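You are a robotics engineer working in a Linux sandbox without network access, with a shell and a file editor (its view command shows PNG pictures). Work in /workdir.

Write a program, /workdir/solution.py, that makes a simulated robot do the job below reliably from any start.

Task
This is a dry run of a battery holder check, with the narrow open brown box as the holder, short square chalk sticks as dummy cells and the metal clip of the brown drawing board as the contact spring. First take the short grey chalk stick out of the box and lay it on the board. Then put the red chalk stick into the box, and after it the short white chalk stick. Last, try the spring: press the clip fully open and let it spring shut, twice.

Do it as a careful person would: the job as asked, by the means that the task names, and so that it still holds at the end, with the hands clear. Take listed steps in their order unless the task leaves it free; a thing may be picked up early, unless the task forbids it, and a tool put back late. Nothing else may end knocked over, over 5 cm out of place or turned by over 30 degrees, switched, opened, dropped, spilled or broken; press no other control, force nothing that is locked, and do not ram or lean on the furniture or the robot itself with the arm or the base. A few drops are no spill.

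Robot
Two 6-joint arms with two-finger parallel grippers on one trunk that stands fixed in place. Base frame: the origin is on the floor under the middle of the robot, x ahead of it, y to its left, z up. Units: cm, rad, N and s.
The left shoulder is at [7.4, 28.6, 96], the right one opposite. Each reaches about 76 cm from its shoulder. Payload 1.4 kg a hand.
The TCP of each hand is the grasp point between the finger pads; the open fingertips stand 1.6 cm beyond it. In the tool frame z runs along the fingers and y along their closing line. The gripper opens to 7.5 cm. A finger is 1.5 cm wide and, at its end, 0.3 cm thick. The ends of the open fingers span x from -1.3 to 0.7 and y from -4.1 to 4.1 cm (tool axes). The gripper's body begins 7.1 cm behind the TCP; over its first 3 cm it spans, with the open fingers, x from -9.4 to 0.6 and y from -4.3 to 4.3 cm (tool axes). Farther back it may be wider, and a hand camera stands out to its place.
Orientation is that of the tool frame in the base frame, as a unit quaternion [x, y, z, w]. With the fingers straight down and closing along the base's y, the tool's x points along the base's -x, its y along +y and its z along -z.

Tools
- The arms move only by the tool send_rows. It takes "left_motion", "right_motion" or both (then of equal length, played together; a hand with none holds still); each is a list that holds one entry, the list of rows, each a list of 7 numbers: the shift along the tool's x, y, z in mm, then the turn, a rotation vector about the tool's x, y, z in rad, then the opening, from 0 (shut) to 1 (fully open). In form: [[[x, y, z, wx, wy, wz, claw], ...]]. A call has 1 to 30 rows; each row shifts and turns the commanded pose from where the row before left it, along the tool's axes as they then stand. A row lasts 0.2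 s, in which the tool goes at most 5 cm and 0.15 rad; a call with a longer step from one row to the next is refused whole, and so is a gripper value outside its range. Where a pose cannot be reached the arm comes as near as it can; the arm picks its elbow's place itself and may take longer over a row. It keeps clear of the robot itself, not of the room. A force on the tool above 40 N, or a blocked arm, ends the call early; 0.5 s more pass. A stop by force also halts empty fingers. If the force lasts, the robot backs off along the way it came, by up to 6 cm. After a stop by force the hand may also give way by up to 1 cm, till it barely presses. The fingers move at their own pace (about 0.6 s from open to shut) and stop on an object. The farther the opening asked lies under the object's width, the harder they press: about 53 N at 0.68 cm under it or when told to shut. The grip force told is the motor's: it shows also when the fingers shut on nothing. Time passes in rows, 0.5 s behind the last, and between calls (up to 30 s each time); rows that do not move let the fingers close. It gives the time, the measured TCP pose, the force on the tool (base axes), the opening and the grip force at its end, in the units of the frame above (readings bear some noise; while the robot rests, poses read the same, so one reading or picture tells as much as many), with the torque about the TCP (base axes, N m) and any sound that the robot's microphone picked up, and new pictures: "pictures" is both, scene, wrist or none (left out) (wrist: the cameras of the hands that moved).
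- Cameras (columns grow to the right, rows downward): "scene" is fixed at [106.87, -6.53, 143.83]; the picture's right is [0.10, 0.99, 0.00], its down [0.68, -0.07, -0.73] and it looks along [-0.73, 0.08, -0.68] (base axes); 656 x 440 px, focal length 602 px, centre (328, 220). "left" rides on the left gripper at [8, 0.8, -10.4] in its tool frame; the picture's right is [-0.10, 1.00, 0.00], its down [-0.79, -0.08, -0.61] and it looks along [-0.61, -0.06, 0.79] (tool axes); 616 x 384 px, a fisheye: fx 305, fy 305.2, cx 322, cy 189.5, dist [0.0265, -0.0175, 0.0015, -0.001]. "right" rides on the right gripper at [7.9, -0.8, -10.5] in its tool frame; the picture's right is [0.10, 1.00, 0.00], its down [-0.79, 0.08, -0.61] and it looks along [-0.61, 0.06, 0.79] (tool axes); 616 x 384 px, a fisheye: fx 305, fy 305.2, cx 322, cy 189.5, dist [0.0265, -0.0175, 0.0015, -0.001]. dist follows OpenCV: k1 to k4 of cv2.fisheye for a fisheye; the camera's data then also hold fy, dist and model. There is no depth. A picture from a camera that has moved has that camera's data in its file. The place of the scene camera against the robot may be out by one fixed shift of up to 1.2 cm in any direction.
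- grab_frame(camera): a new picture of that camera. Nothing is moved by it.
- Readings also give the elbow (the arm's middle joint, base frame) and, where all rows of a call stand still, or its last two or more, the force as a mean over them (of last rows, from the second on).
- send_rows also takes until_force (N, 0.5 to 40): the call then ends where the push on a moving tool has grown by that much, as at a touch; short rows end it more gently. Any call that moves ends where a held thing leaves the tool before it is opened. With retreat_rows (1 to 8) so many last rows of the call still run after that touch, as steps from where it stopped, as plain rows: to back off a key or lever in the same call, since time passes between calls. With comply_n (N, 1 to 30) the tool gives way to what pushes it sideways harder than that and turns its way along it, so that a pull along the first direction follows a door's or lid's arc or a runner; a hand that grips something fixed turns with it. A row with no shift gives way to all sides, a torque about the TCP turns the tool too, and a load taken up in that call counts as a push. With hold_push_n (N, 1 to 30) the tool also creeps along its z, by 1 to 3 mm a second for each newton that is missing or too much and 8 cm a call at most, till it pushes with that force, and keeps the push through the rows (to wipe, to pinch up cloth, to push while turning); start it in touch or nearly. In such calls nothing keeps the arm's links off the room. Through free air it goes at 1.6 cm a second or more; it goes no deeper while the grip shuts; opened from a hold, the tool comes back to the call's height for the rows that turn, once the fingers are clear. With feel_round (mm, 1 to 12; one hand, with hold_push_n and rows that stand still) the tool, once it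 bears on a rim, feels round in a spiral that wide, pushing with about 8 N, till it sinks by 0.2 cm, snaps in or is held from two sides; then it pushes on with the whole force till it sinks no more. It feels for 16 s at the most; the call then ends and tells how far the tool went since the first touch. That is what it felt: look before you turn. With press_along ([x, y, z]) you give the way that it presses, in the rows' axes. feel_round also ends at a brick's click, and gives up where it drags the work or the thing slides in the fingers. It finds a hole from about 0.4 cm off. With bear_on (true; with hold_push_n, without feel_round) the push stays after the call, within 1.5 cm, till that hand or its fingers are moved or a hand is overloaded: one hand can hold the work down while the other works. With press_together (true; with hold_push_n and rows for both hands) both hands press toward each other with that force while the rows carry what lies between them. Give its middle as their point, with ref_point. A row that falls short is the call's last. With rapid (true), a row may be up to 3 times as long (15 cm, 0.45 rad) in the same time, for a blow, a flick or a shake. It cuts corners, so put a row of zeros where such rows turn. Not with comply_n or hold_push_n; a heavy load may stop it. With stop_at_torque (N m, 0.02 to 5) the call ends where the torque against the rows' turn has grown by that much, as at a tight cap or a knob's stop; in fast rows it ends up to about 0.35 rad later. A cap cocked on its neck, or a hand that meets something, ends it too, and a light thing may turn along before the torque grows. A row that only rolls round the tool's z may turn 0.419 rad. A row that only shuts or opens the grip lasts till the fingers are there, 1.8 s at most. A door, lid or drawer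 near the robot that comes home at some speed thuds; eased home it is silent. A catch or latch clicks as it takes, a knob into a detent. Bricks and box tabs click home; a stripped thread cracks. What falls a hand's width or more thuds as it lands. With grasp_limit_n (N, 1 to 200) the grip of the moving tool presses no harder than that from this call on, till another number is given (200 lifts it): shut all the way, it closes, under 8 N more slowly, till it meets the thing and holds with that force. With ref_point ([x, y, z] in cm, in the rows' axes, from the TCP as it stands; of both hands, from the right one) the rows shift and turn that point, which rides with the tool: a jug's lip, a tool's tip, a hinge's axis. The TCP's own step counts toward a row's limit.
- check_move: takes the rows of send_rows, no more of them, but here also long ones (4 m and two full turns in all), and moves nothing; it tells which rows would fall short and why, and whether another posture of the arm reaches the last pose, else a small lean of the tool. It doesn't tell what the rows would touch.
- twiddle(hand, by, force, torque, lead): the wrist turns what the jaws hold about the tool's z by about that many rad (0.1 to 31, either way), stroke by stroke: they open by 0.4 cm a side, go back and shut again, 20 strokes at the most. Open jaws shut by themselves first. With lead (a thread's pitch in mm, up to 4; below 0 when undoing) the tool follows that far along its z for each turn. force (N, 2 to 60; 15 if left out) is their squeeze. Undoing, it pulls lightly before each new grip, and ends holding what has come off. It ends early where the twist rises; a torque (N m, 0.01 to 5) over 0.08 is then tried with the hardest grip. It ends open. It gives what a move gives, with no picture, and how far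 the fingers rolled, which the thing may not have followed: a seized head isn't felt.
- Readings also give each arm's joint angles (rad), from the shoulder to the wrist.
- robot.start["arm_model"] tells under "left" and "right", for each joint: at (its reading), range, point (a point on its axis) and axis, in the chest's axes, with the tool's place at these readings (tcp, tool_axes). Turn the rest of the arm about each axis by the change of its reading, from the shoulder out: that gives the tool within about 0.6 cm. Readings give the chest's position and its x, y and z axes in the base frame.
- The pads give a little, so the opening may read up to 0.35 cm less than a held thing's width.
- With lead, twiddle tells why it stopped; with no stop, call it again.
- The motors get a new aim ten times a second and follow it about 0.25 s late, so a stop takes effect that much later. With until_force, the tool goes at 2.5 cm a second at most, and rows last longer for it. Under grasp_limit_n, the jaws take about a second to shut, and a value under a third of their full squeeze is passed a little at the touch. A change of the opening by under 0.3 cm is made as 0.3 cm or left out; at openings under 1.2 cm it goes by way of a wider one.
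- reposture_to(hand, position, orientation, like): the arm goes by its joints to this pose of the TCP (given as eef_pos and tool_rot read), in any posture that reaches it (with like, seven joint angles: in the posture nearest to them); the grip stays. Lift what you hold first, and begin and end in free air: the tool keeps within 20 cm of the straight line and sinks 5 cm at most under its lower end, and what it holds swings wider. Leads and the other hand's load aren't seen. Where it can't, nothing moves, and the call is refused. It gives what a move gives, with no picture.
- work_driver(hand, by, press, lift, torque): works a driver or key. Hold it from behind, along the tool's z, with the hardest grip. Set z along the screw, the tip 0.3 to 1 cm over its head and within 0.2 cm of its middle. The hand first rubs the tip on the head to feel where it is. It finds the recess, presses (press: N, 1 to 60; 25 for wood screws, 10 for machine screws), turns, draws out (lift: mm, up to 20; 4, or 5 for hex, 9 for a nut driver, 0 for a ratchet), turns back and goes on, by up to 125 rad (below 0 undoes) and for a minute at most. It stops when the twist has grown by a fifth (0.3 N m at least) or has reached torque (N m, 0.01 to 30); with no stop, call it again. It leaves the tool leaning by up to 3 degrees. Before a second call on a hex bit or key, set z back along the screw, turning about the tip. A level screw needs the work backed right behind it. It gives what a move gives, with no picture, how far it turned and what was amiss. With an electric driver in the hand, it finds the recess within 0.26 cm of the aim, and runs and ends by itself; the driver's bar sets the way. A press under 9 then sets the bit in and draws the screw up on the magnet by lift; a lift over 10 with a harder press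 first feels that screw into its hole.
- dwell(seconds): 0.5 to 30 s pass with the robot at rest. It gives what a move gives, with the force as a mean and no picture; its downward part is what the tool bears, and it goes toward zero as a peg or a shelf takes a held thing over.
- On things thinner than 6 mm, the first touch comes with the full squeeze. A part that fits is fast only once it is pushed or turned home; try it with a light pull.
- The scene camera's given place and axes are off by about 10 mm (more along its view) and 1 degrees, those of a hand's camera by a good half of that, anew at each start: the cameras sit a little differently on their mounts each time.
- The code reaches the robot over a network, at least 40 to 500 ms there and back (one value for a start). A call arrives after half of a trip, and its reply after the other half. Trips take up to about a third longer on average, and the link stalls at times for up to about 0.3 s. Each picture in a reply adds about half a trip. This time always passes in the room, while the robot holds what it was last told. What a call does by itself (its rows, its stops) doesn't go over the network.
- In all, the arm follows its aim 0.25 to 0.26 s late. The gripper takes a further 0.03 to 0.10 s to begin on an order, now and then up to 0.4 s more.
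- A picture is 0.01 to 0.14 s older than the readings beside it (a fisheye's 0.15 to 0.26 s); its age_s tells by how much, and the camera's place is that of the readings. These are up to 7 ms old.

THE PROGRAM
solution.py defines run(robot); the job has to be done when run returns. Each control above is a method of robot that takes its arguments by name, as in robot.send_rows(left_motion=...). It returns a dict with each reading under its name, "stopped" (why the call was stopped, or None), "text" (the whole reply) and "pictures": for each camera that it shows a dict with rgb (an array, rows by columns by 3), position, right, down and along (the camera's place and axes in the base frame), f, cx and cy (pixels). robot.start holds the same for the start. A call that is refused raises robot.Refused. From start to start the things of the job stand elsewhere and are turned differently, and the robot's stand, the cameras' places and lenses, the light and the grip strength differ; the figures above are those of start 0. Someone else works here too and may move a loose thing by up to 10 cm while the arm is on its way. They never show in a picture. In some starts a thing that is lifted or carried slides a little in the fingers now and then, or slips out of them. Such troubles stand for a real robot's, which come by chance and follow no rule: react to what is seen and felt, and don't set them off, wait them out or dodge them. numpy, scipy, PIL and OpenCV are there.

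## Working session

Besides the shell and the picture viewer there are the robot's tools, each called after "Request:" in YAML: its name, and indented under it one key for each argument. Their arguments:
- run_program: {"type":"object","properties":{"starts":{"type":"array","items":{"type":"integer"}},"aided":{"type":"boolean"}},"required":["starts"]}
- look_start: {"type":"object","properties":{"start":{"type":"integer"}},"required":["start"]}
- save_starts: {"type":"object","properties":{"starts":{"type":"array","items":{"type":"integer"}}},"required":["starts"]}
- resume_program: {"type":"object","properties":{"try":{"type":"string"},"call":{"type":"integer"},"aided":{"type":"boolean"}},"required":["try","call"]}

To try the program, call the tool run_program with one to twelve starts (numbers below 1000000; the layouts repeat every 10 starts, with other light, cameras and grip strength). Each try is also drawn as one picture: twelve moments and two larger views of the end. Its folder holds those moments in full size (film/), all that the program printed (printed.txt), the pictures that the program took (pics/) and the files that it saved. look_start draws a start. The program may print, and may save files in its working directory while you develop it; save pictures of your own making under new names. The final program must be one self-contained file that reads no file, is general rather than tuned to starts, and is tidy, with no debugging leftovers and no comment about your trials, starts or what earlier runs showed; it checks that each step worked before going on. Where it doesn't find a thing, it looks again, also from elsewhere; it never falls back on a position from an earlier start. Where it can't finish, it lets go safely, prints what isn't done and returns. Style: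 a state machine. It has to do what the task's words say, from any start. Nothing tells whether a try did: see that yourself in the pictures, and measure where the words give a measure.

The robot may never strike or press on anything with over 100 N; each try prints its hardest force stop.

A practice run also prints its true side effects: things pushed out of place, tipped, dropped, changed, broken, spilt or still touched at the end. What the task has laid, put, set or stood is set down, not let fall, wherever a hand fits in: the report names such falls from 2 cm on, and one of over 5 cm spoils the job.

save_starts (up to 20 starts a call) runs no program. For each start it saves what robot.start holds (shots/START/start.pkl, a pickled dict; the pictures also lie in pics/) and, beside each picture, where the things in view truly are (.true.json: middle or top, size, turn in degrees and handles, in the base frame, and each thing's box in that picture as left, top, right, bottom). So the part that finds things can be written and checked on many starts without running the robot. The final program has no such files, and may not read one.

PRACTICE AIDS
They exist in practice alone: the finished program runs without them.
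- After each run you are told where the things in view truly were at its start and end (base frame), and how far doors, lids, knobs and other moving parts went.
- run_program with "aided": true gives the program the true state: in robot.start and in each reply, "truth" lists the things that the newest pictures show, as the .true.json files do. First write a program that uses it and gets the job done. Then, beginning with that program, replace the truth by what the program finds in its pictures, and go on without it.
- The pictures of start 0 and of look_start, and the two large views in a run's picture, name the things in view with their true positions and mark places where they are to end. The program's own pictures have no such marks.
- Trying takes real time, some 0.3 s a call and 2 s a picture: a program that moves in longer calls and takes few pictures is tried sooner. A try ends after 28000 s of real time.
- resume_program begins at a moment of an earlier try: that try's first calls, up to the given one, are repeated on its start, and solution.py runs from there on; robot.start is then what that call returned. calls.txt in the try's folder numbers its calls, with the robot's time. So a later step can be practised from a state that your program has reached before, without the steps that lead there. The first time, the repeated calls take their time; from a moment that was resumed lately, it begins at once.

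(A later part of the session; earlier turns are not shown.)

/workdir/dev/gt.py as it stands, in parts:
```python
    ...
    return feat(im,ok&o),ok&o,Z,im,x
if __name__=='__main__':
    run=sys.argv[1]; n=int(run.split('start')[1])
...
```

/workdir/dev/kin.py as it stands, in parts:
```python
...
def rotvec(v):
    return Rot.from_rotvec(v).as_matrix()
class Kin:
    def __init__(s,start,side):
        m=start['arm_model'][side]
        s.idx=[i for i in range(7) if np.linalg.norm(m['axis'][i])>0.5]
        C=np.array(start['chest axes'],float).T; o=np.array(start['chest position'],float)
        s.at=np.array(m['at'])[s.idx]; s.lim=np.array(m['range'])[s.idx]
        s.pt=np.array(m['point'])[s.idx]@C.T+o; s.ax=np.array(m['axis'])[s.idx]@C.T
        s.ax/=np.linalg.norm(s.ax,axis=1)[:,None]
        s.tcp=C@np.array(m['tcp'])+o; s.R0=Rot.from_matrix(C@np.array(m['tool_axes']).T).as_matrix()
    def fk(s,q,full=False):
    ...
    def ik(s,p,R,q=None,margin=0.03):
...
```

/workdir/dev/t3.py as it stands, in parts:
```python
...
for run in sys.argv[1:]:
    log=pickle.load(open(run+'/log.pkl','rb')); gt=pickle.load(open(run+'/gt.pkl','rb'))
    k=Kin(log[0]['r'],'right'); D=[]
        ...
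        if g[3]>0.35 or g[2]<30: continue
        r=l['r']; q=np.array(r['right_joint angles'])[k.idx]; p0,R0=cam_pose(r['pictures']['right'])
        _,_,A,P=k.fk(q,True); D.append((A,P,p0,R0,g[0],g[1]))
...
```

```bash
cd /workdir; cat > dev/ba.py <<'EOF'
import sys; sys.path.insert(0,'dev')
from kin import *
import pickle, cv2, time
def skew(v):
    v=np.asarray(v); K=np.zeros(v.shape[:-1]+(3,3))
    K[...,0,1]=-v[...,2];K[...,0,2]=v[...,1];K[...,1,2]=-v[...,0]
    return K-np.swapaxes(K,-1,-2)
class View:
    def __init__(s,pic,q=None):
        s.pic=pic; s.rgb=pic['rgb']; s.q=q
        s.p0=np.array(pic['position'],float); s.R0=Rot.from_matrix(np.array([pic['right'],pic['down'],pic['along']]).T).as_matrix()
        s.p,s.R=s.p0,s.R0; s.fish=pic.get('model')=='fisheye'
        s.f=np.array([pic['f'],pic.get('fy',pic['f'])]); s.c=np.array([pic['cx'],pic['cy']])-OFF
        s.own=np.zeros(6)
        s.dark=cv2.dilate((s.rgb.max(2)<60).astype(np.uint8),np.ones((7,7)))
    def project(s,X):
        c=(X-s.p)@s.R
        if s.fish:
            r=np.hypot(c[...,0],c[...,1]); th=np.arctan2(r,c[...,2]); k=s.pic['dist']; t2=th*th
            d=th*(1+t2*(k[0]+t2*(k[1]+t2*(k[2]+t2*k[3]))))/np.maximum(r,1e-9); d=np.where(th<1.2,d,1e3)
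        else: d=1/np.maximum(c[...,2],1e-3)
        return s.c+s.f*c[...,:2]*d[...,None]
    def ortho(s,P):
        uv=s.project(P).astype(np.float32)
        return cv2.remap(s.rgb,uv,None,cv2.INTER_CUBIC),cv2.remap(1-s.dark,uv,None,cv2.INTER_NEAREST)>0
OFF=0.5
def feat(im,ok):
    g=np.log(im.astype(np.float32)[...,1]+10); w=ok.astype(np.float32)
    b=lambda s: cv2.GaussianBlur(g*w,(0,0),s)/(cv2.GaussianBlur(w,(0,0),s)+1e-6)
    return np.clip(b(1.2)-b(6),-0.1,0.1)*w
def yellow(im):
    f=im.astype(np.float32); return (f[...,2]<0.42*f[...,0])&(f[...,1]>0.5*f[...,0])
S=0.1
def match(a,b,z,rad,centre):
    g=np.arange(-22,22,S); P=np.stack(np.meshgrid(g+centre[0],g+centre[1],[z],indexing='ij'),-1)[:,:,0]
    F=[];O=[]
    for v in (a,b):
        im,ok=v.ortho(P); d=np.linalg.norm(P-v.p,axis=-1)
        ok&=cv2.erode(cv2.medianBlur(yellow(im).astype(np.uint8),3),np.ones((5,5)))>0
        ok&=d*d/(v.p[2]-z)/v.f[0]<0.3
        F.append(feat(im,ok)); O.append(ok)
    h=20; A=[];B=[];W=[]
    for i in range(h+rad,len(g)-h-rad,20):
        for j in range(h+rad,len(g)-h-rad,20):
            if min(o[i-h:i+h,j-h:j+h].mean() for o in O)<0.8: continue
            c=cv2.matchTemplate(F[1][i-h-rad:i+h+rad,j-h-rad:j+h+rad],F[0][i-h:i+h,j-h:j+h],cv2.TM_CCOEFF_NORMED)
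            u,v=np.unravel_index(c.argmax(),c.shape)
            if c[u,v]<0.55 or min(u,v)<1 or max(u,v)>2*rad-1: continue
            gr=np.array([c[u+1,v]-c[u-1,v],c[u,v+1]-c[u,v-1]])/2
            x=(c[u+1,v+1]+c[u-1,v-1]-c[u+1,v-1]-c[u-1,v+1])/4
            H=-np.array([[c[u+1,v]+c[u-1,v]-2*c[u,v],x],[x,c[u,v+1]+c[u,v-1]-2*c[u,v]]])
            if np.linalg.eigvalsh(H)[0]<1e-4: continue
            s=np.clip(np.linalg.solve(H,gr),-1,1)
            A.append(P[i,j]); B.append(P[i,j]+[(u-rad+s[0])*S,(v-rad+s[1])*S,0]); W.append(np.linalg.cholesky(H/(1.05-c[u,v])).T/S/0.25)
    if len(A)<6: return None
    return a,b,(np.array(A)-a.p)@a.R,(np.array(B)-b.p)@b.R,np.array(W)
class BA:
    def __init__(s,kin,scene,own=(0.1,0.004)):
        s.k=kin; s.views=[scene]; s.M={}; s.x=np.zeros(19); s.ownsig=own
        s.sig=np.r_[[0.02,0.03,0.04,0.06,0.06,0.05],[0.5]*3,[0.012]*3,0.02,[SAG]*6]
    def gravity(s,q):
        p,R,A,P=s.k.fk(q,True); T=np.zeros(6)
        for j,(m,c) in enumerate([(0,P[0]),(1.4,(P[1]+P[2])/2),(1.0,(P[2]+P[3])/2),(0.45,P[4]),(0.4,P[5]),(0.7,(P[5]*2+p)/3)]):
            T[:j+1]+=np.einsum('ij,ij->i',A[:j+1],np.cross(c-P[:j+1],[0,0,-9.81*m]))/100
        return T
    def pose(s,v):
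        J=np.zeros((6,19))
        if v.q is None: p,R=v.p0,v.R0
        else:
            t0,T0=s.k.fk(v.q); T=s.gravity(v.q); t,T1,A,P=s.k.fk(v.q+s.x[:6]+s.x[13:]*T,True)
            p=t+T1@(T0.T@(v.p0-t0)+s.x[6:9]); R=T1@rotvec(s.x[9:12])@T0.T@v.R0
            J[:3,:6]=np.cross(A,p-P).T; J[3:,:6]=A.T; J[:3,6:9]=T1; J[3:,9:12]=T1; J[:,13:]=J[:,:6]*T
        v.p=p+v.own[:3]; v.R=rotvec(v.own[3:])@R; v.J=J
    def solve(s,scales=(8,4,2,1.5,1.5)):
        n=19+6*len(s.views)
        sig=np.concatenate([s.sig]+[[1.5]*3+[0.025]*3 if v.q is None else [s.ownsig[0]]*3+[s.ownsig[1]]*3 for v in s.views])
        for sc in scales:
            for v in s.views: s.pose(v)
            x=np.concatenate([s.x]+[v.own for v in s.views]); H=np.diag(sig**-2.); g=x/sig**2; s.err={}
            for key,(a,b,da,db,W) in s.M.items():
                r=0; J=np.zeros((len(W),2,31)); cols=list(range(19))
                for o,(v,d,sg) in enumerate(((a,da,1),(b,db,-1))):
                    d=d@v.R.T; sl=d[:,:2]/d[:,2:]; t=76+s.x[12]-v.p[2]; r=r+sg*(v.p[:2]+sl*t)
                    Pj=np.concatenate([np.broadcast_to(np.eye(2),(len(d),2,2)),-sl[:,:,None]],2)
                    Jv=sg*np.concatenate([Pj,-Pj@skew(d*(t/d[:,2:]))],2)
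                    J[:,:,:19]+=Jv@v.J; J[:,:,12]+=sg*sl; J[:,:,19+6*o:25+6*o]=Jv
                    i=19+6*s.views.index(v); cols+=range(i,i+6)
                r=np.einsum('nij,nj->ni',W,r); e=(r**2).sum(1); w=1/np.sqrt(1+e/sc**2); s.err[key]=np.sqrt(np.median(e))
                J=((W@J)*w[:,None,None]).reshape(-1,31); H[np.ix_(cols,cols)]+=J.T@J; g[cols]+=J.T@(r*w[:,None]).ravel()
            x-=np.linalg.solve(H,g); s.x=x[:19]
            for i,v in enumerate(s.views): v.own=x[19+6*i:25+6*i]
        for v in s.views: s.pose(v)
        s.cov=np.linalg.inv(H)
    def add(s,v,passes):
        s.pose(v); old=sorted(s.views[1:],key=lambda o:np.linalg.norm(o.p-v.p)+ (100 if np.linalg.norm(o.p-v.p)<2 else 0))[:2]; s.views.append(v)
        for rad in passes:
            for o in [s.views[0]]+old:
                m=match(v,o,76+s.x[12],rad,v.p[:2]+v.R[:2,2]*12)
                if m: s.M[id(v),id(o)]=m
            s.solve()
        return [(len(s.M[id(v),id(o)][4]),round(s.err[id(v),id(o)],2)) if (id(v),id(o)) in s.M else None for o in [s.views[0]]+old]
SAG=1e-6
if __name__=='__main__':
    run=sys.argv[1]; log=pickle.load(open(run+'/log.pkl','rb')); k=Kin(log[0]['r'],'right')
    ba=BA(k,View(log[2]['r']['pictures']['scene']))
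    for i,l in enumerate(log[3:]):
        r=l['r']; v=View(r['pictures']['right'],np.array(r['right_joint angles'])[k.idx]); t=time.time()
        v.tag=l['tag']; v.info=ba.add(v,(45,15,6) if i<2 else (15,5)); v.first=(v.p.copy(),v.R.copy())
    for sag in (1e-6,0.02):
        ba.sig[13:]=sag; ba.solve()
        print('dq',np.round(np.degrees(ba.x[:6]),1),'mount',np.round(ba.x[6:9],2),np.round(np.degrees(ba.x[9:12]),1),'sag',np.round(np.degrees(ba.x[13:]),2),'scene',np.round(ba.views[0].own[:3],2),np.round(np.degrees(ba.views[0].own[3:]),2))
        o=np.array([v.own for v in ba.views[1:]]); print('own rms',np.round(o[:,:3].std(0),3),np.round(np.degrees(o[:,3:].std(0)),2))
    if len(sys.argv)>2:
      for v in ba.views[1:]: print(f'{v.tag:7s}',np.round(v.own[:3],2),np.round(np.degrees(v.own[3:]),2),'dz first',round(v.first[0][2]-v.p[2],2),[(a,float(b)) for a,b in filter(None,v.info)])
    pickle.dump([(v.p,v.R) for v in ba.views],open(run+'/ba.pkl','wb'))
EOF
time python3 dev/ba.py runs/003_start1 v; python3 dev/ba.py runs/003_start0;  python3 dev/ba.py runs/003_start2
```

```text
dq [-0.1  1.3 -2.3 -4.6  0.6 -1.6] mount [-0.38 -0.14  0.  ] [ 0.1  0.7 -0. ] sag [ 0.  0.  0.  0. -0.  0.] scene [ 2.82 -0.15 -0.54] [1.25 0.44 1.01]
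own rms [0.113 0.099 0.08 ] [0.06 0.16 0.16]
dq [-0.   1.1 -1.7 -4.6  0.6 -1.5] mount [-0.4  -0.14  0.09] [ 0.1  0.6 -0. ] sag [ 0.    0.02 -0.13  0.44 -1.56  0.68] scene [ 2.76 -0.2  -0.64] [1.25 0.44 1.  ]
own rms [0.112 0.099 0.079] [0.06 0.15 0.15]
a       [ 0.04 -0.01 -0.16] [ 0.03 -0.03 -0.1 ] dz first -0.13 [(99, 0.45)]
b       [-0.05  0.08 -0.02] [-0.04  0.1   0.1 ] dz first -0.21 [(99, 0.48), (105, 0.34)]
off     [ 0.08 -0.09  0.1 ] [-0.02 -0.   -0.13] dz first -0.06 [(102, 0.46), (83, 0.38), (102, 0.32)]
back    [ 0.09 -0.07 -0.03] [ 0.03 -0.05 -0.13] dz first -0.19 [(108, 0.45), (92, 0.3), (102, 0.32)]
off     [ 0.08 -0.02 -0.07] [ 0.    0.03 -0.13] dz first -0.34 [(105, 0.49), (94, 0.33), (113, 0.3)]
back    [ 0.1  -0.04  0.01] [ 0.09 -0.09 -0.14] dz first -0.41 [(103, 0.44), (110, 0.3), (93, 0.37)]
off     [-0.02  0.1   0.01] [0.02 0.   0.11] dz first -0.41 [(92, 0.47), (104, 0.34), (105, 0.36)]
back    [ 0.1  -0.06 -0.03] [ 0.01  0.03 -0.09] dz first -0.49 [(106, 0.47), (87, 0.37), (92, 0.37)]
off     [ 0.06 -0.04 -0.05] [ 0.04  0.01 -0.13] dz first -0.48 [(104, 0.47), (94, 0.27), (87, 0.3)]
back    [-0.03  0.07 -0.04] [0.07 0.02 0.1 ] dz first -0.59 [(106, 0.54), (105, 0.3), (109, 0.32)]
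off     [ 0.11 -0.12  0.02] [ 0.01  0.02 -0.12] dz first -0.57 [(75, 0.47), (81, 0.34), (81, 0.3)]
back    [0.04 0.16 0.05] [-0.    0.11  0.  ] dz first -0.62 [(105, 0.46), (107, 0.32), (84, 0.3)]
off     [-0.04  0.13 -0.04] [ 0.04 -0.01  0.1 ] dz first -0.6 [(118, 0.52), (114, 0.33), (108, 0.32)]
back    [ 0.04 -0.04 -0.05] [ 0.06 -0.04 -0.08] dz first -0.67 [(104, 0.44), (110, 0.32), (93, 0.31)]
yaw     [-0.02 -0.11  0.01] [-0.02  0.05 -0.19] dz first -0.6 [(62, 0.61), (57, 0.56), (45, 0.43)]
yaw     [-0.03 -0.19  0.02] [-0.01  0.03 -0.19] dz first -0.6 [(39, 0.71), (31, 0.44), (32, 0.52)]
yaw     [0.01 0.09 0.08] [-0.02  0.    0.15] dz first -0.59 [(99, 0.49), (103, 0.35), (92, 0.37)]
yaw     [0.01 0.04 0.03] [-0.02 -0.2   0.38] dz first -0.58 [(74, 0.53), (66, 0.56), (55, 0.59)]
yaw     [0.01 0.04 0.06] [ 0.03 -0.26  0.19] dz first -0.65 [(96, 0.67), (49, 0.45), (92, 0.59)]
box     [0.03 0.18 0.11] [ 0.07 -0.32  0.05] dz first -0.34 [(44, 0.6), (10, 0.67), (32, 0.58)]
box     [0.02 0.17 0.06] [ 0.01 -0.08  0.12] dz first -0.21 [(46, 0.65), (61, 0.46), (10, 0.48)]
box     [-0.    0.13  0.11] [ 0.03 -0.12  0.15] dz first -0.12 [(45, 0.63), (56, 0.48), (52, 0.44)]
box     [-0.08  0.1   0.03] [-0.09  0.11  0.12] dz first -0.1 [(45, 0.55), (53, 0.46), (50, 0.33)]
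box90   [-0.03 -0.05 -0.11] [ 0.11 -0.13 -0.21] dz first -0.14 [(53, 0.54), (45, 0.47), (20, 0.57)]
box90   [-0.05 -0.09  0.02] [ 0.03 -0.06 -0.11] dz first -0.12 [(45, 0.58), (37, 0.54), (19, 0.38)]
box90   [ 0.   -0.05  0.13] [ 0.06 -0.12 -0.09] dz first -0.09 [(39, 0.44), (50, 0.33), (34, 0.5)]
box90   [-0.11 -0.08 -0.01] [ 0.02 -0.01 -0.07] dz first -0.09 [(43, 0.5), (54, 0.31), (36, 0.47)]
x       [-0.1   0.04 -0.03] [-0.09  0.33  0.3 ] dz first -0.09 [(57, 0.59), (36, 0.37), (40, 0.37)]
box-90  [-0.49 -0.04 -0.27] [-0.05  0.48  0.21] dz first -0.07 [(94, 0.65), (32, 0.69), (34, 0.74)]
board   [ 0.24 -0.22  0.05] [-0.2   0.11 -0.14] dz first 0.04 [(13, 0.56), (15, 0.5), (16, 0.47)]
board   [0. 0. 0.] [0. 0. 0.] dz first 0.03 []
near    [-0.   -0.01 -0.03] [-0.03 -0.    0.01] dz first 0.02 [(101, 0.51), (99, 0.31), (79, 0.3)]
dq [ 0.2  0.7  0.2 -1.  -0.2 -1.1] mount [ 0.35  0.08 -0.28] [ 0.3  0.8 -0.1] sag [ 0. -0.  0.  0. -0.  0.] scene [-2.03  0.68 -0.75] [-0.04  0.08 -0.22]
own rms [0.081 0.094 0.061] [0.12 0.1  0.14]
dq [ 0.2  1.4 -0.6 -1.1 -0.2 -1.1] mount [ 0.32  0.08 -0.19] [ 0.3  0.8 -0.1] sag [ 0.   -0.06  0.15  0.4  -0.64  0.87] scene [-2.26  0.64 -1.02] [-0.04  0.08 -0.24]
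own rms [0.085 0.103 0.048] [0.13 0.08 0.14]
dq [ 0.   1.4 -1.2  3.8 -0.9 -0.5] mount [ 0.73  0.18 -1.62] [ 0.4  0.2 -0.1] sag [ 0. -0.  0.  0. -0.  0.] scene [-0.9   1.13  0.52] [-0.57 -1.08  0.24]
own rms [0.094 0.083 0.085] [0.08 0.14 0.19]
dq [ 0.1  2.6 -1.7  3.4 -0.9 -0.3] mount [ 0.67  0.16 -1.59] [ 0.4  0.2 -0.1] sag [ 0.   -0.08  0.05  0.82 -0.39  0.76] scene [-1.31  0.9  -0.1 ] [-0.58 -1.08  0.18]
own rms [0.101 0.091 0.068] [0.08 0.12 0.18]
real	0m16.643s
user	0m19.687s
sys	0m1.620s
```

```bash
cd /workdir; cat > dev/t4.py <<'EOF'
import pickle,cv2,numpy as np
rows=[]
for n in (0,1,2):
    log=pickle.load(open(f'runs/003_start{n}/log.pkl','rb'))
    ims=np.array([l['r']['pictures']['right']['rgb'] for l in log[3:]])
    m=np.percentile(ims,75,axis=0).astype(np.uint8)
    if n==1: big=(255*(m/255.)**0.5).astype(np.uint8)
    rows.append(cv2.resize((255*(m[115:215,200:440]/255.)**0.6).astype(np.uint8),None,fx=4,fy=4,interpolation=cv2.INTER_CUBIC))
cv2.imwrite('tmp/f.png',np.vstack(rows)[...,::-1]); cv2.imwrite('tmp/f2.png',cv2.resize(big,None,fx=2,fy=2)[...,::-1])
EOF
python3 dev/t4.py
```

```text
(no output)
```

View /workdir/tmp/f.png

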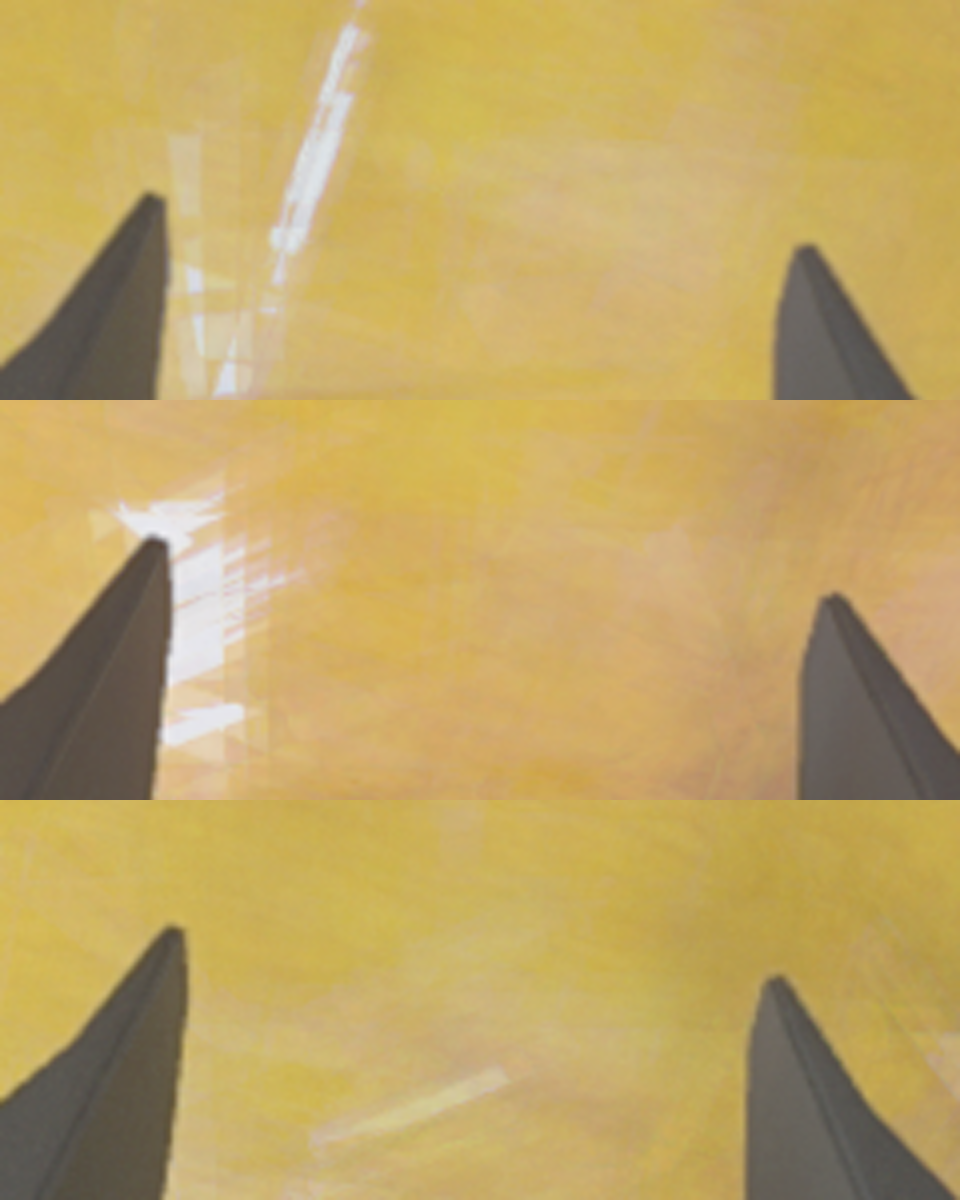

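View /workdir/tmp/f2.png

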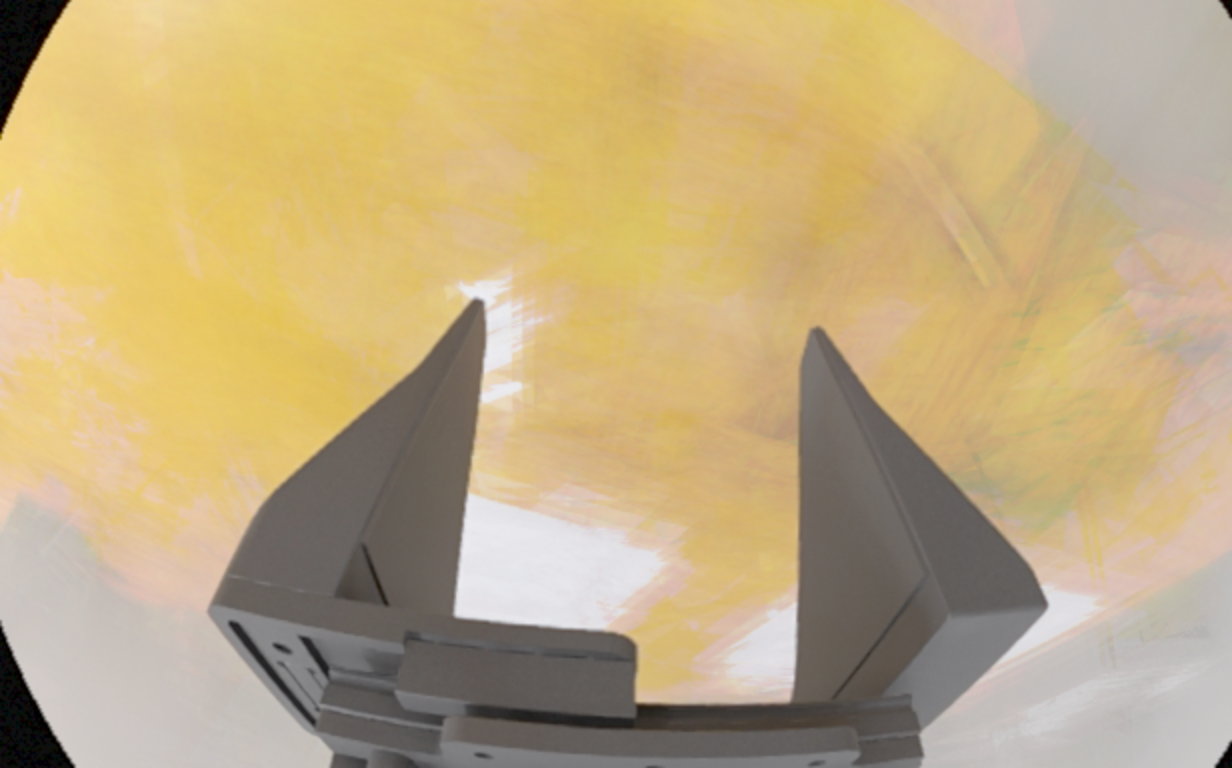

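```bash
cd /workdir; cat > dev/t5.py <<'EOF'
import sys; sys.path.insert(0,'dev')
from ba import *
from scipy.optimize import least_squares
def apexes(rgb,guess):
    v=cv2.GaussianBlur(rgb[...,0].astype(np.float32),(0,0),0.6); out=[]
    body=np.median(v[250:290,160:200])
    m=(v<body+32).astype(np.uint8); m=cv2.morphologyEx(m,cv2.MORPH_OPEN,np.ones((3,3)))
    n,lab=cv2.connectedComponents(m); keep=lab==np.bincount(lab[330:380,220:420].ravel())[1:].argmax()+1
    for g in guess:
        x0,y0=int(g[0])-30,int(g[1])-45; w=keep[y0:y0+90,x0:x0+60]; ys,xs=np.nonzero(w)
        top=ys.min(); out.append([x0+xs[ys<top+3].mean(),y0+top-0.5])
    return np.array(out)
if __name__=='__main__':
  for side in ('left','right'):
    E=[]
    for i in range(20):
        st=pickle.load(open(f'shots/{i}/start.pkl','rb')); v=View(st['pictures'][side])
        p=np.array(st[side+'_eef_pos']); R=Rot.from_quat(st[side+'_tool_rot']).as_matrix()
        g=v.project(p+np.array([[0.3,-3.85,1.6],[0.3,3.85,1.6]])@R.T); a=apexes(v.rgb,g)
        E.append(np.r_[(a-g).mean(0),np.linalg.norm(a[1]-a[0])/np.linalg.norm(g[1]-g[0]),(a-g)[1,1]-(a-g)[0,1]])
        if i<2: print(side,i,np.round(R.T@(v.p-p),2),np.round(g,1).ravel(),np.round(a,1).ravel())
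    E=np.array(E); print(np.round(E.T,2)); print(np.median(E,0),E.std(0))
EOF
python3 dev/t5.py
```

```text
left 0 [  7.92   0.64 -10.38] [244.2 168.6 405.4 155.3] [236.7 147.5 404.8 134.5]
left 1 [  7.78   0.82 -10.47] [240.4 165.5 401.4 152.3] [234.1 156.5 404.8 144.5]
[[-4.060e+00 -1.450e+00  2.290e+00 -7.470e+00 -3.140e+00 -6.470e+00
  -6.400e+00  6.170e+00 -1.100e+00  3.750e+00  2.380e+00  4.220e+00
   4.060e+00 -1.502e+01  1.291e+01 -9.770e+00  4.740e+00  2.090e+00
   9.300e-01 -7.140e+00]
 [-2.097e+01 -8.420e+00 -2.410e+01 -2.710e+00  5.800e-01 -1.293e+01
   1.660e+00  5.300e-01 -1.465e+01 -3.240e+00 -3.000e-01 -1.320e+00
   9.750e+00 -1.024e+01 -1.321e+01 -5.680e+00 -1.817e+01 -7.700e+00
   8.990e+00 -1.139e+01]
 [ 1.040e+00  1.060e+00  1.000e+00  1.010e+00  1.000e+00  1.020e+00
   1.000e+00  1.080e+00  1.010e+00  1.070e+00  9.800e-01  1.050e+00
   9.800e-01  1.080e+00  1.060e+00  1.070e+00  9.900e-01  1.040e+00
   9.900e-01  1.060e+00]
 [ 2.900e-01  1.220e+00  4.200e+00 -1.190e+00  5.200e-01  1.090e+00
  -1.000e-02  1.140e+00 -1.210e+00 -7.500e-01  4.000e-01 -4.200e-01
  -3.900e-01 -1.980e+00  3.700e-01 -1.940e+00 -8.000e-01 -1.020e+00
  -1.840e+00 -1.880e+00]]
[-0.08417748 -6.69006374  1.02925663 -0.40807186] [6.38309344 8.97617117 0.03471637 1.43886128]
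right 0 [  7.98  -0.76 -10.48] [240.1 155.2 400.  168.1] [237.  163.5 401.7 176.5]
right 1 [  7.91  -0.8  -10.47] [241.4 154.  401.7 167.5] [237.8 149.5 408.7 164.5]Traceback (most recent call last):
  File "/workdir/dev/t5.py", line 19, in <module>
    g=v.project(p+np.array([[0.3,-3.85,1.6],[0.3,3.85,1.6]])@R.T); a=apexes(v.rgb,g)
                                                                     ~~~~~~^^^^^^^^^
  File "/workdir/dev/t5.py", line 11, in apexes
    top=ys.min(); out.append([x0+xs[ys<top+3].mean(),y0+top-0.5])
    return umr_minimum(a, axis, None, out, keepdims, initial, where)
ValueError: zero-size array to reduction operation minimum which has no identity
```

```bash
cd /workdir; cat > dev/t6.py <<'EOF'
import sys; sys.path.insert(0,'dev')
from kin import *
import pickle
np.set_printoptions(linewidth=200,suppress=True)
for run in sys.argv[1:]:
    log=pickle.load(open(run+'/log.pkl','rb')); k=Kin(log[0]['r'],'right'); prev=None; E=[];T=[]
    for l in log[2:]:
        r=l['r']; q=np.array(r['right_joint angles'])[k.idx]; qc=k.ik(*l['cmd'][:2],q,margin=0)
        p,R,A,P=k.fk(q,True); J=np.vstack([np.cross(A,p-P).T/100,A.T]); tau=J.T@np.r_[r['right_force'],r['right_wrist_torque']]
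        if prev is not None and run.endswith('1'): print(f"{l['tag']:7s}",'step',np.round(np.degrees(qc-prev),0),'err',np.round(np.degrees(q-qc),2),'tau',np.round(tau,2))
        prev=qc; E.append(q-qc); T.append(tau)
    E=np.array(E);T=np.array(T)
    print('K',np.round((E*T).sum(0)/(E*E).sum(0),1),'corr',np.round([np.corrcoef(E[:,i],T[:,i])[0,1] for i in range(6)],2),'abs err',np.round(np.degrees(np.median(np.abs(E),0)),2))
EOF
python3 dev/t6.py runs/003_start?
```

```text
K [ 23.1 -16.5  79.7 -66.4   6.9   1.9] corr [ 0.27 -0.34  0.62 -0.43  0.12  0.12] abs err [0.12 0.83 0.5  0.3  0.22 0.39]
a       step [ 47.  35. -31.  -7.  -0.  30.] err [-0.17 -0.11 -0.36  0.17 -0.17 -0.27] tau [-0.03  0.79  1.94  1.43  0.04 -0.07]
b       step [ -3.  13. -12.  -1.   0.  -3.] err [ 0.18 -0.4  -0.08  0.86 -0.08  0.37] tau [-0.04  0.66  1.8   1.59  0.02  0.  ]
off     step [  1.  -2.  20. -18.   0.   1.] err [-0.39  0.59 -0.43  0.11 -0.27 -0.48] tau [-0.23 -0.81 -1.66 -1.09  0.12 -0.07]
back    step [ 0. -4. -6.  9. -0.  0.] err [-0.39  0.76  0.47 -0.33 -0.26 -0.43] tau [-0.37  0.47  0.25 -0.1   0.16 -0.1 ]
off     step [-0. -2. -6.  8. -0.  0.] err [-0.39  0.77  0.64 -0.28 -0.26 -0.43] tau [-0.27  0.76  0.55  0.03  0.11 -0.02]
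back    step [ 0.  2.  6. -8.  0. -0.] err [-0.39 -1.07  0.    0.08 -0.28 -0.43] tau [-0.11 -1.34 -0.93 -0.    0.04 -0.03]
off     step [ -2.   9. -16.   7.  -0.  -2.] err [ 0.07 -1.07  0.96 -0.42 -0.05  0.25] tau [ 0.24  0.83  1.78  1.41 -0.09  0.05]
back    step [ 2. -9. 16. -7.  0.  2.] err [-0.22  0.63 -0.48  0.12 -0.15 -0.2 ] tau [-0.25 -0.52 -1.75 -1.41  0.09 -0.03]
off     step [ 2. -8. 13. -5.  0.  2.] err [-0.23  0.64 -0.28  0.02 -0.27 -0.33] tau [-0.46 -0.51 -1.6  -1.14  0.19 -0.08]
back    step [ -2.   8. -13.   5.  -0.  -2.] err [ 0.19 -1.08  1.61 -0.71 -0.15  0.38] tau [ 0.3   0.66  1.66  1.21 -0.18  0.05]
off     step [ 5.  4. -7.  3.  0.  5.] err [-0.24 -1.06  1.47 -0.72 -0.4  -0.33] tau [-0.06  0.88  2.68  2.18  0.03 -0.13]
back    step [-5. -4.  7. -3. -0. -5.] err [-0.1   0.52  0.31 -0.16 -0.04  0.09] tau [ 0.2  -0.89 -2.04 -1.44 -0.11  0.08]
off     step [-5. -3.  5. -2. -0. -5.] err [-0.01  0.59 -0.05  0.18  0.22  0.18] tau [-0.08 -0.08 -1.4  -1.27  0.09  0.01]
back    step [ 5.  3. -5.  2.  0.  5.] err [-0.33 -0.74  0.59 -0.21 -0.04 -0.43] tau [-0.11  0.89  1.85  1.25  0.09 -0.14]
yaw     step [  2.   7.  -4.  -2.   0. -38.] err [-0.21 -0.43  0.13  0.33 -0.04  0.56] tau [-0.72  0.27  0.3   0.13  0.26 -0.  ]
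yaw     step [  2.  -4.   8.  -3.   0. -32.] err [-0.31  0.96 -0.59  0.4  -0.16  0.4 ] tau [ 0.17 -0.39 -1.44 -1.13 -0.08 -0.18]
yaw     step [ -6.   6. -11.   5.  -0.  69.] err [ 0.07 -0.48  0.07 -0.01  0.15 -0.32] tau [-0.12 -0.09 -0.11 -0.04  0.07 -0.03]
yaw     step [-4. -3.  6. -3. -0. 42.] err [ 0.    0.85 -0.39  0.36  0.25 -0.33] tau [-0.09 -0.83 -2.62 -2.09 -0.04  0.25]
yaw     step [-2. -6. 10. -4. -0. 38.] err [ 0.06  0.76 -0.31  0.15  0.22 -0.27] tau [-0.01 -0.19 -1.26 -1.03 -0.    0.17]
box     step [ -1.  19. -44.   5.  -0. -69.] err [ 0.02 -0.92  1.25 -0.85  0.17  0.15] tau [-0.28 -0.51 -0.7  -0.54  0.09  0.04]
box     step [-0.  0.  8. -9. -0.  0.] err [ 0.02 -1.37  0.74 -0.7   0.17  0.15] tau [ 0.4  -1.1  -0.66 -0.13 -0.12  0.08]
box     step [ 0.  1.  4. -6.  0. -0.] err [ 0.02 -0.98  0.66 -0.39  0.17  0.15] tau [-0.1  -0.65 -0.38 -0.05  0.05  0.02]
box     step [ 0. -1. -4.  6.  0. -0.] err [ 0.02  0.64  1.63 -0.74  0.17  0.15] tau [ 0.16  1.46  0.76  0.05  0.   -0.  ]
box90   step [  6.   2.  -8.  14.   2. -84.] err [-0.19  0.71 -0.12  0.05 -0.4   0.21] tau [ 0.2  -1.47 -3.28 -3.18 -0.13 -0.51]
box90   step [-0.  1.  6. -6. -0. -0.] err [-0.19 -0.79  0.19  0.17 -0.4   0.33] tau [-0.22 -0.22  0.23  0.42  0.07  0.08]
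box90   step [-0.  1.  3. -4. -0. -0.] err [-0.19 -0.77 -0.57  0.61 -0.4   0.33] tau [-0.12 -0.38 -0.41 -0.25  0.05 -0.05]
box90   step [ 0. -1. -3.  4.  0.  0.] err [-0.19  0.56 -0.46  0.43 -0.4   0.21] tau [-0.08  0.82  0.85  0.52 -0.07  0.14]
x       step [ -3.   2. -11.  14.  -1.  70.] err [ 0.13  0.49  0.71 -0.42  0.21 -0.37] tau [ 0.06 -1.06 -2.88 -3.12 -0.05 -0.04]
box-90  step [-6.  0.  1. -2. -1. 91.] err [ 0.08  0.16  1.93 -0.83  0.09 -0.19] tau [ 0.57  2.07  2.21  1.49  0.05 -0.32]
board   step [ 27.  -3.   3.   1.   1. -87.] err [-0.17 -0.98  0.81 -0.42 -0.22  0.01] tau [-0.26  0.82  1.7   1.6   0.05 -0.02]
board   step [12.  5. -5. -6. -0.  1.] err [-0.01 -1.38  1.79 -0.44 -0.39 -0.29] tau [ 0.2   1.07  1.85  1.74 -0.1  -0.05]
near    step [-25. -36.  61. -15.   0.   4.] err [-0.22  0.23  0.33 -0.46  0.19 -0.09] tau [ 0.15 -0.52 -1.75 -1.23 -0.09  0.11]
K [ 34.4  -9.4  50.5 -30.6  -1.8   3. ] corr [ 0.46 -0.15  0.55 -0.22  0.01  0.09] abs err [0.18 0.74 0.47 0.36 0.19 0.29]
K [  26.1  -22.4   87.  -123.4   -1.4   -5.8] corr [ 0.31 -0.4   0.58 -0.57  0.01 -0.2 ] abs err [0.2  0.71 0.39 0.26 0.14 0.25]
```

```bash
cd /workdir; cat > dev/t7.py <<'EOF'
import sys; sys.path.insert(0,'dev')
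from ba import *
import json
np.set_printoptions(linewidth=200,suppress=True)
tiles=[]
for i in range(20):
    st=pickle.load(open(f'shots/{i}/start.pkl','rb')); rgb=st['pictures']['scene']['rgb']
    T={t['name']:t for t in json.load(open(f'shots/{i}/pics/000_scene.true.json'))['things'] if 'box' in t}
    def col(name,fr=(0.5,0.5),h=1):
        if name not in T: return '      -      '
        l,t,r,b=T[name]['box']; x=int(l+(r-l)*fr[0]); y=int(t+(b-t)*fr[1])
        c=np.median(rgb[y-h:y+h+1,x-h:x+h+1].reshape(-1,3),0); return '%3d %3d %3d |'%tuple(c)
    l,t,r,b=T['white pastel stick']['box']; tb=np.median(rgb[t-15:b+15,l-15:r+15].reshape(-1,3),0)
    print('%2d'%i,'tab %3d %3d %3d |'%tuple(tb),'brd',col('drawing board',h=15),'box',col('willow charcoal box',(0.35,0.5),3),'red',col('sanguine pastel stick'),'wh',col('white pastel stick'),'gr',col('grey pastel stick'),'clip',col('drawing board clip',h=4))
    l,t,r,b=T['grey pastel stick']['box']; c=((l+r)/2,(t+b)/2); s=1.9; M=np.array([[s,0,130-s*c[0]],[0,s,110-s*c[1]]])
    tiles.append(cv2.warpAffine(rgb,M,(260,220),flags=cv2.INTER_CUBIC))
cv2.imwrite('tmp/boxes.png',np.vstack([np.hstack(tiles[i:i+5]) for i in range(0,20,5)])[...,::-1])
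EOF
python3 dev/t7.py; python3 -c "
import cv2, numpy as np, pickle
a=[]
for n in (0,1,2):
    log=pickle.load(open(f'runs/003_start{n}/log.pkl','rb'))
    a+=[log[i]['r']['pictures']['right']['rgb'][...,::-1] for i in (24,28)]
cv2.imwrite('tmp/wr.png',np.vstack([np.hstack(a[i:i+2]) for i in (0,2,4)]))
"
```

```text
 0 tab 216 159  32 | brd 133 101  69 | box 145 116  83 | red 152  71  50 | wh 253 246 237 | gr 123 123 124 | clip  90  89  90 |
 1 tab 193 139  35 | brd 122  92  64 | box 142 115  87 | red 130  60  44 | wh  88  79  66 | gr 116 116 123 | clip  81  80  85 |
 2 tab 171 120  21 | brd 110  80  53 | box 142 111  77 | red 119  54  37 | wh 158 147 138 | gr 106 101 100 | clip  74  71  70 |
 3 tab 228 166  34 | brd 143 109  74 | box       -       red 163  73  50 | wh 255 254 250 | gr 136 134 136 | clip 122 123 123 |
 4 tab 153 114  20 | brd 100  79  54 | box       -       red  85  41  22 | wh 169 172 169 | gr 101 106 110 | clip  75  80  83 |
 5 tab 181 141  29 | brd 139 110  78 | box 149 125  94 | red 140  68  48 | wh 220 224 224 | gr 123 126 132 | clip  97  98 100 |
 6 tab 185 136  25 | brd 119  90  60 | box 134 105  74 | red  66  19   4 | wh 225 220 208 | gr 122 118 117 | clip 106 106 106 |
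 7 tab 142  99  23 | brd  95  73  50 | box  88  72  55 | red 103  45  28 | wh 176 171 167 | gr  96  95  95 | clip  79  79  80 |
 8 tab 233 198  78 | brd 153 119  82 | box 194 162 117 | red 153  70  50 | wh 223 218 209 | gr 158 160 162 | clip 101 102 103 |
 9 tab 148 109  36 | brd  97  77  55 | box       -       red  76  31  20 | wh 160 159 158 | gr  98  98 102 | clip 133 137 143 |
10 tab 214 162  35 | brd 133 104  76 | box 145 121  94 | red 110  48  30 | wh 246 247 249 | gr 123 126 133 | clip  91  93 100 |
11 tab 181 130  30 | brd 113  86  59 | box 144 116  82 | red 117  54  37 | wh 177 174 169 | gr 110 109 110 | clip  76  76  78 |
12 tab 220 166  39 | brd 162 130  87 | box 176 149 109 | red  61  17   0 | wh 118 105  92 | gr 149 150 152 | clip 118 122 124 |
13 tab 192 135  48 | brd 117  86  58 | box       -       red  73  22   5 | wh 235 220 205 | gr  38  28  18 | clip 153 147 145 |
14 tab 177 124  24 | brd 107  80  54 | box 129 101  76 | red 107  49  20 | wh 228 219 213 | gr 114 110 110 | clip 129 127 128 |
15 tab 206 159  37 | brd 143 112  80 | box 182 154 115 | red 159  76  54 | wh  98  80  73 | gr 140 144 150 | clip  93  96 101 |
16 tab 191 141  28 | brd 136 102  68 | box 163 131  91 | red 126  53  32 | wh 234 225 213 | gr 134 131 128 | clip  86  84  83 |
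17 tab 226 166  40 | brd 128  96  65 | box 174 141  99 | red 121  53  29 | wh 255 251 248 | gr 138 135 136 | clip  94  93  94 |
18 tab 190 150  53 | brd 110  83  58 | box 143 116  87 | red 146  69  49 | wh 193 185 179 | gr 119 119 121 | clip  77  76  78 |
19 tab 185 139  31 | brd 123  98  69 | box       -       red 124  60  32 | wh 160 159 153 | gr 119 122 123 | clip 129 134 138 |
```

View /workdir/tmp/boxes.png

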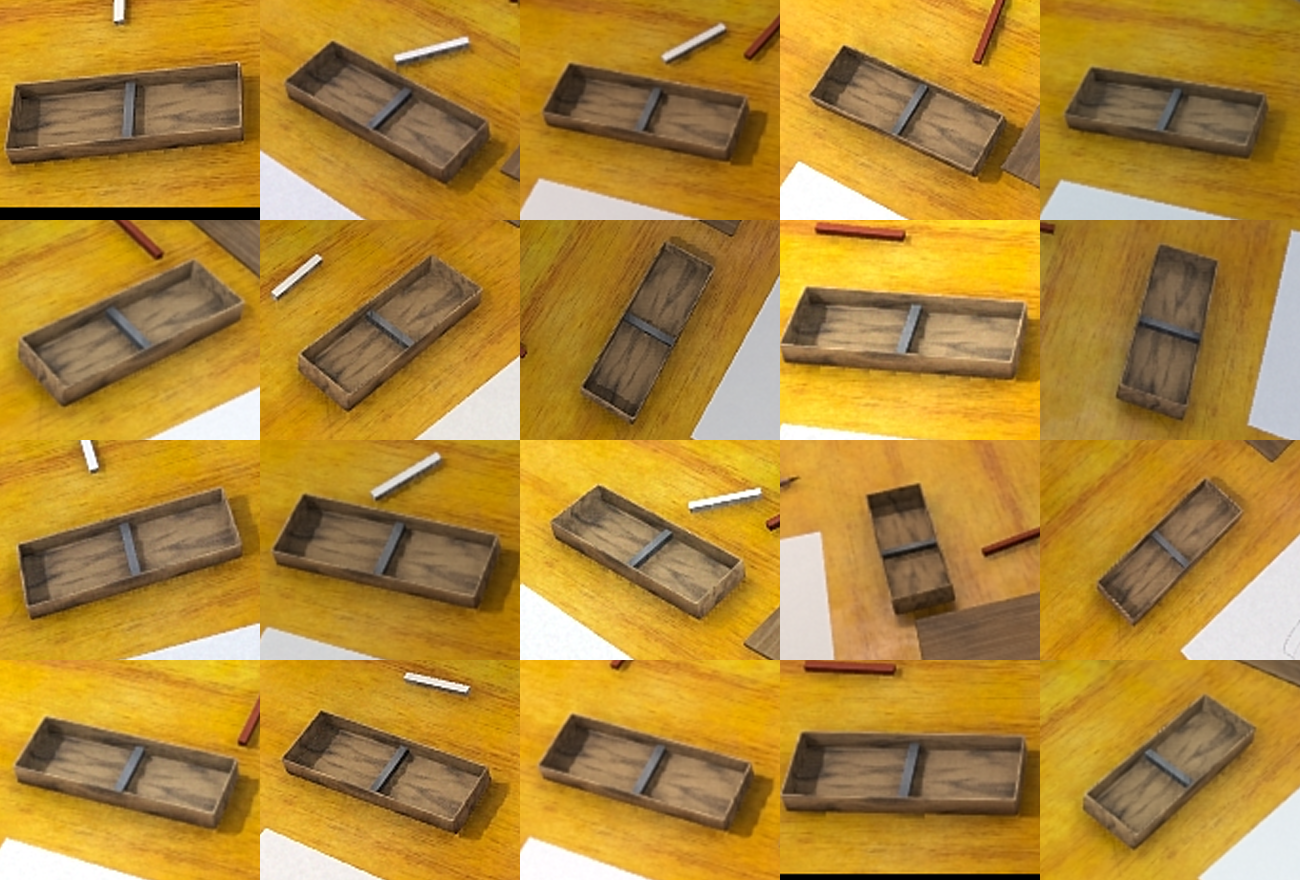

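View /workdir/tmp/wr.png

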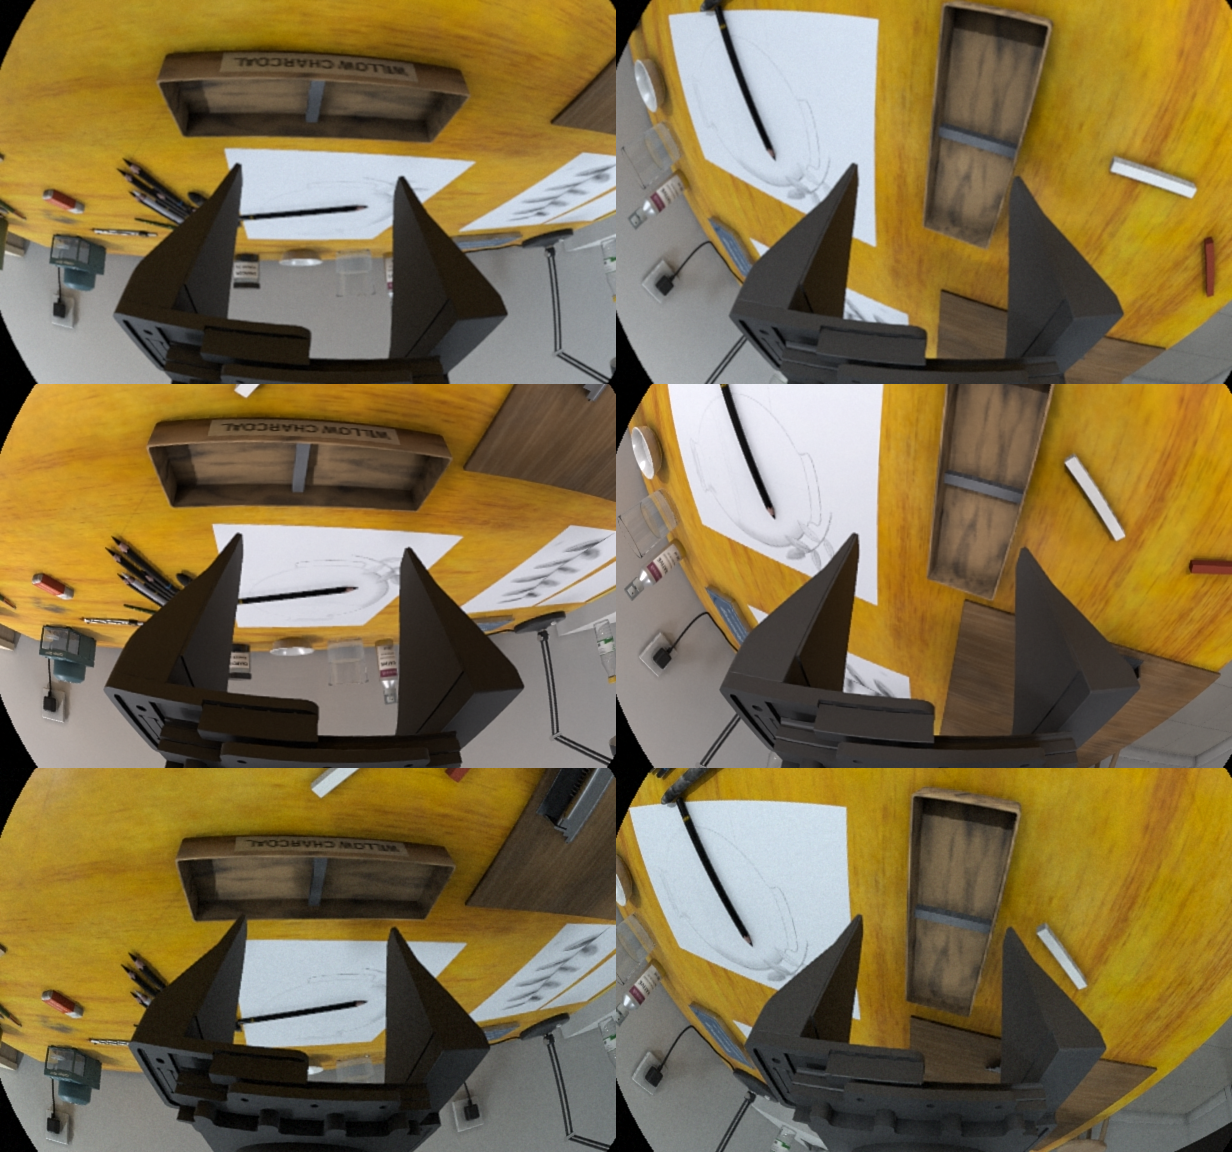

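```bash
cd /workdir; python3 -c "
import cv2, numpy as np
a=[cv2.imread(f'runs/002_start0/pics/{n}_right.png') for n in ('005','006')]
o=[]
for im in a:
    im=(255*(im/255.)**0.5).astype(np.uint8)[150:384,100:520]; im=cv2.resize(im,None,fx=3,fy=3,interpolation=cv2.INTER_CUBIC)
    for x in range(100,520,20): cv2.line(im,((x-100)*3,0),((x-100)*3,8),(255,0,0)); cv2.putText(im,str(x),((x-100)*3-10,22),0,0.4,(255,0,0))
    for y in range(160,384,20): cv2.line(im,(0,(y-150)*3),(8,(y-150)*3),(255,0,0)); cv2.putText(im,str(y),(10,(y-150)*3+4),0,0.4,(255,0,0))
    o.append(im)
cv2.imwrite('tmp/f.png',np.vstack(o))
t=[]
for i,b in ((9,(380,0,520,140)),(6,(420,30,560,170)),(5,(0,40,140,180)),(8,(70,70,210,210)),(1,(300,100,460,240)),(4,(420,120,560,260))):
    im=cv2.imread(f'shots/{i}/pics/000_scene.png')[b[1]:b[3],b[0]:b[2]]; t.append(cv2.resize((255*(im/255.)**0.6).astype(np.uint8),(420,420),interpolation=cv2.INTER_CUBIC))
cv2.imwrite('tmp/f2.png',np.vstack([np.hstack(t[:3]),np.hstack(t[3:])]))
"
```

```text
(no output)
```

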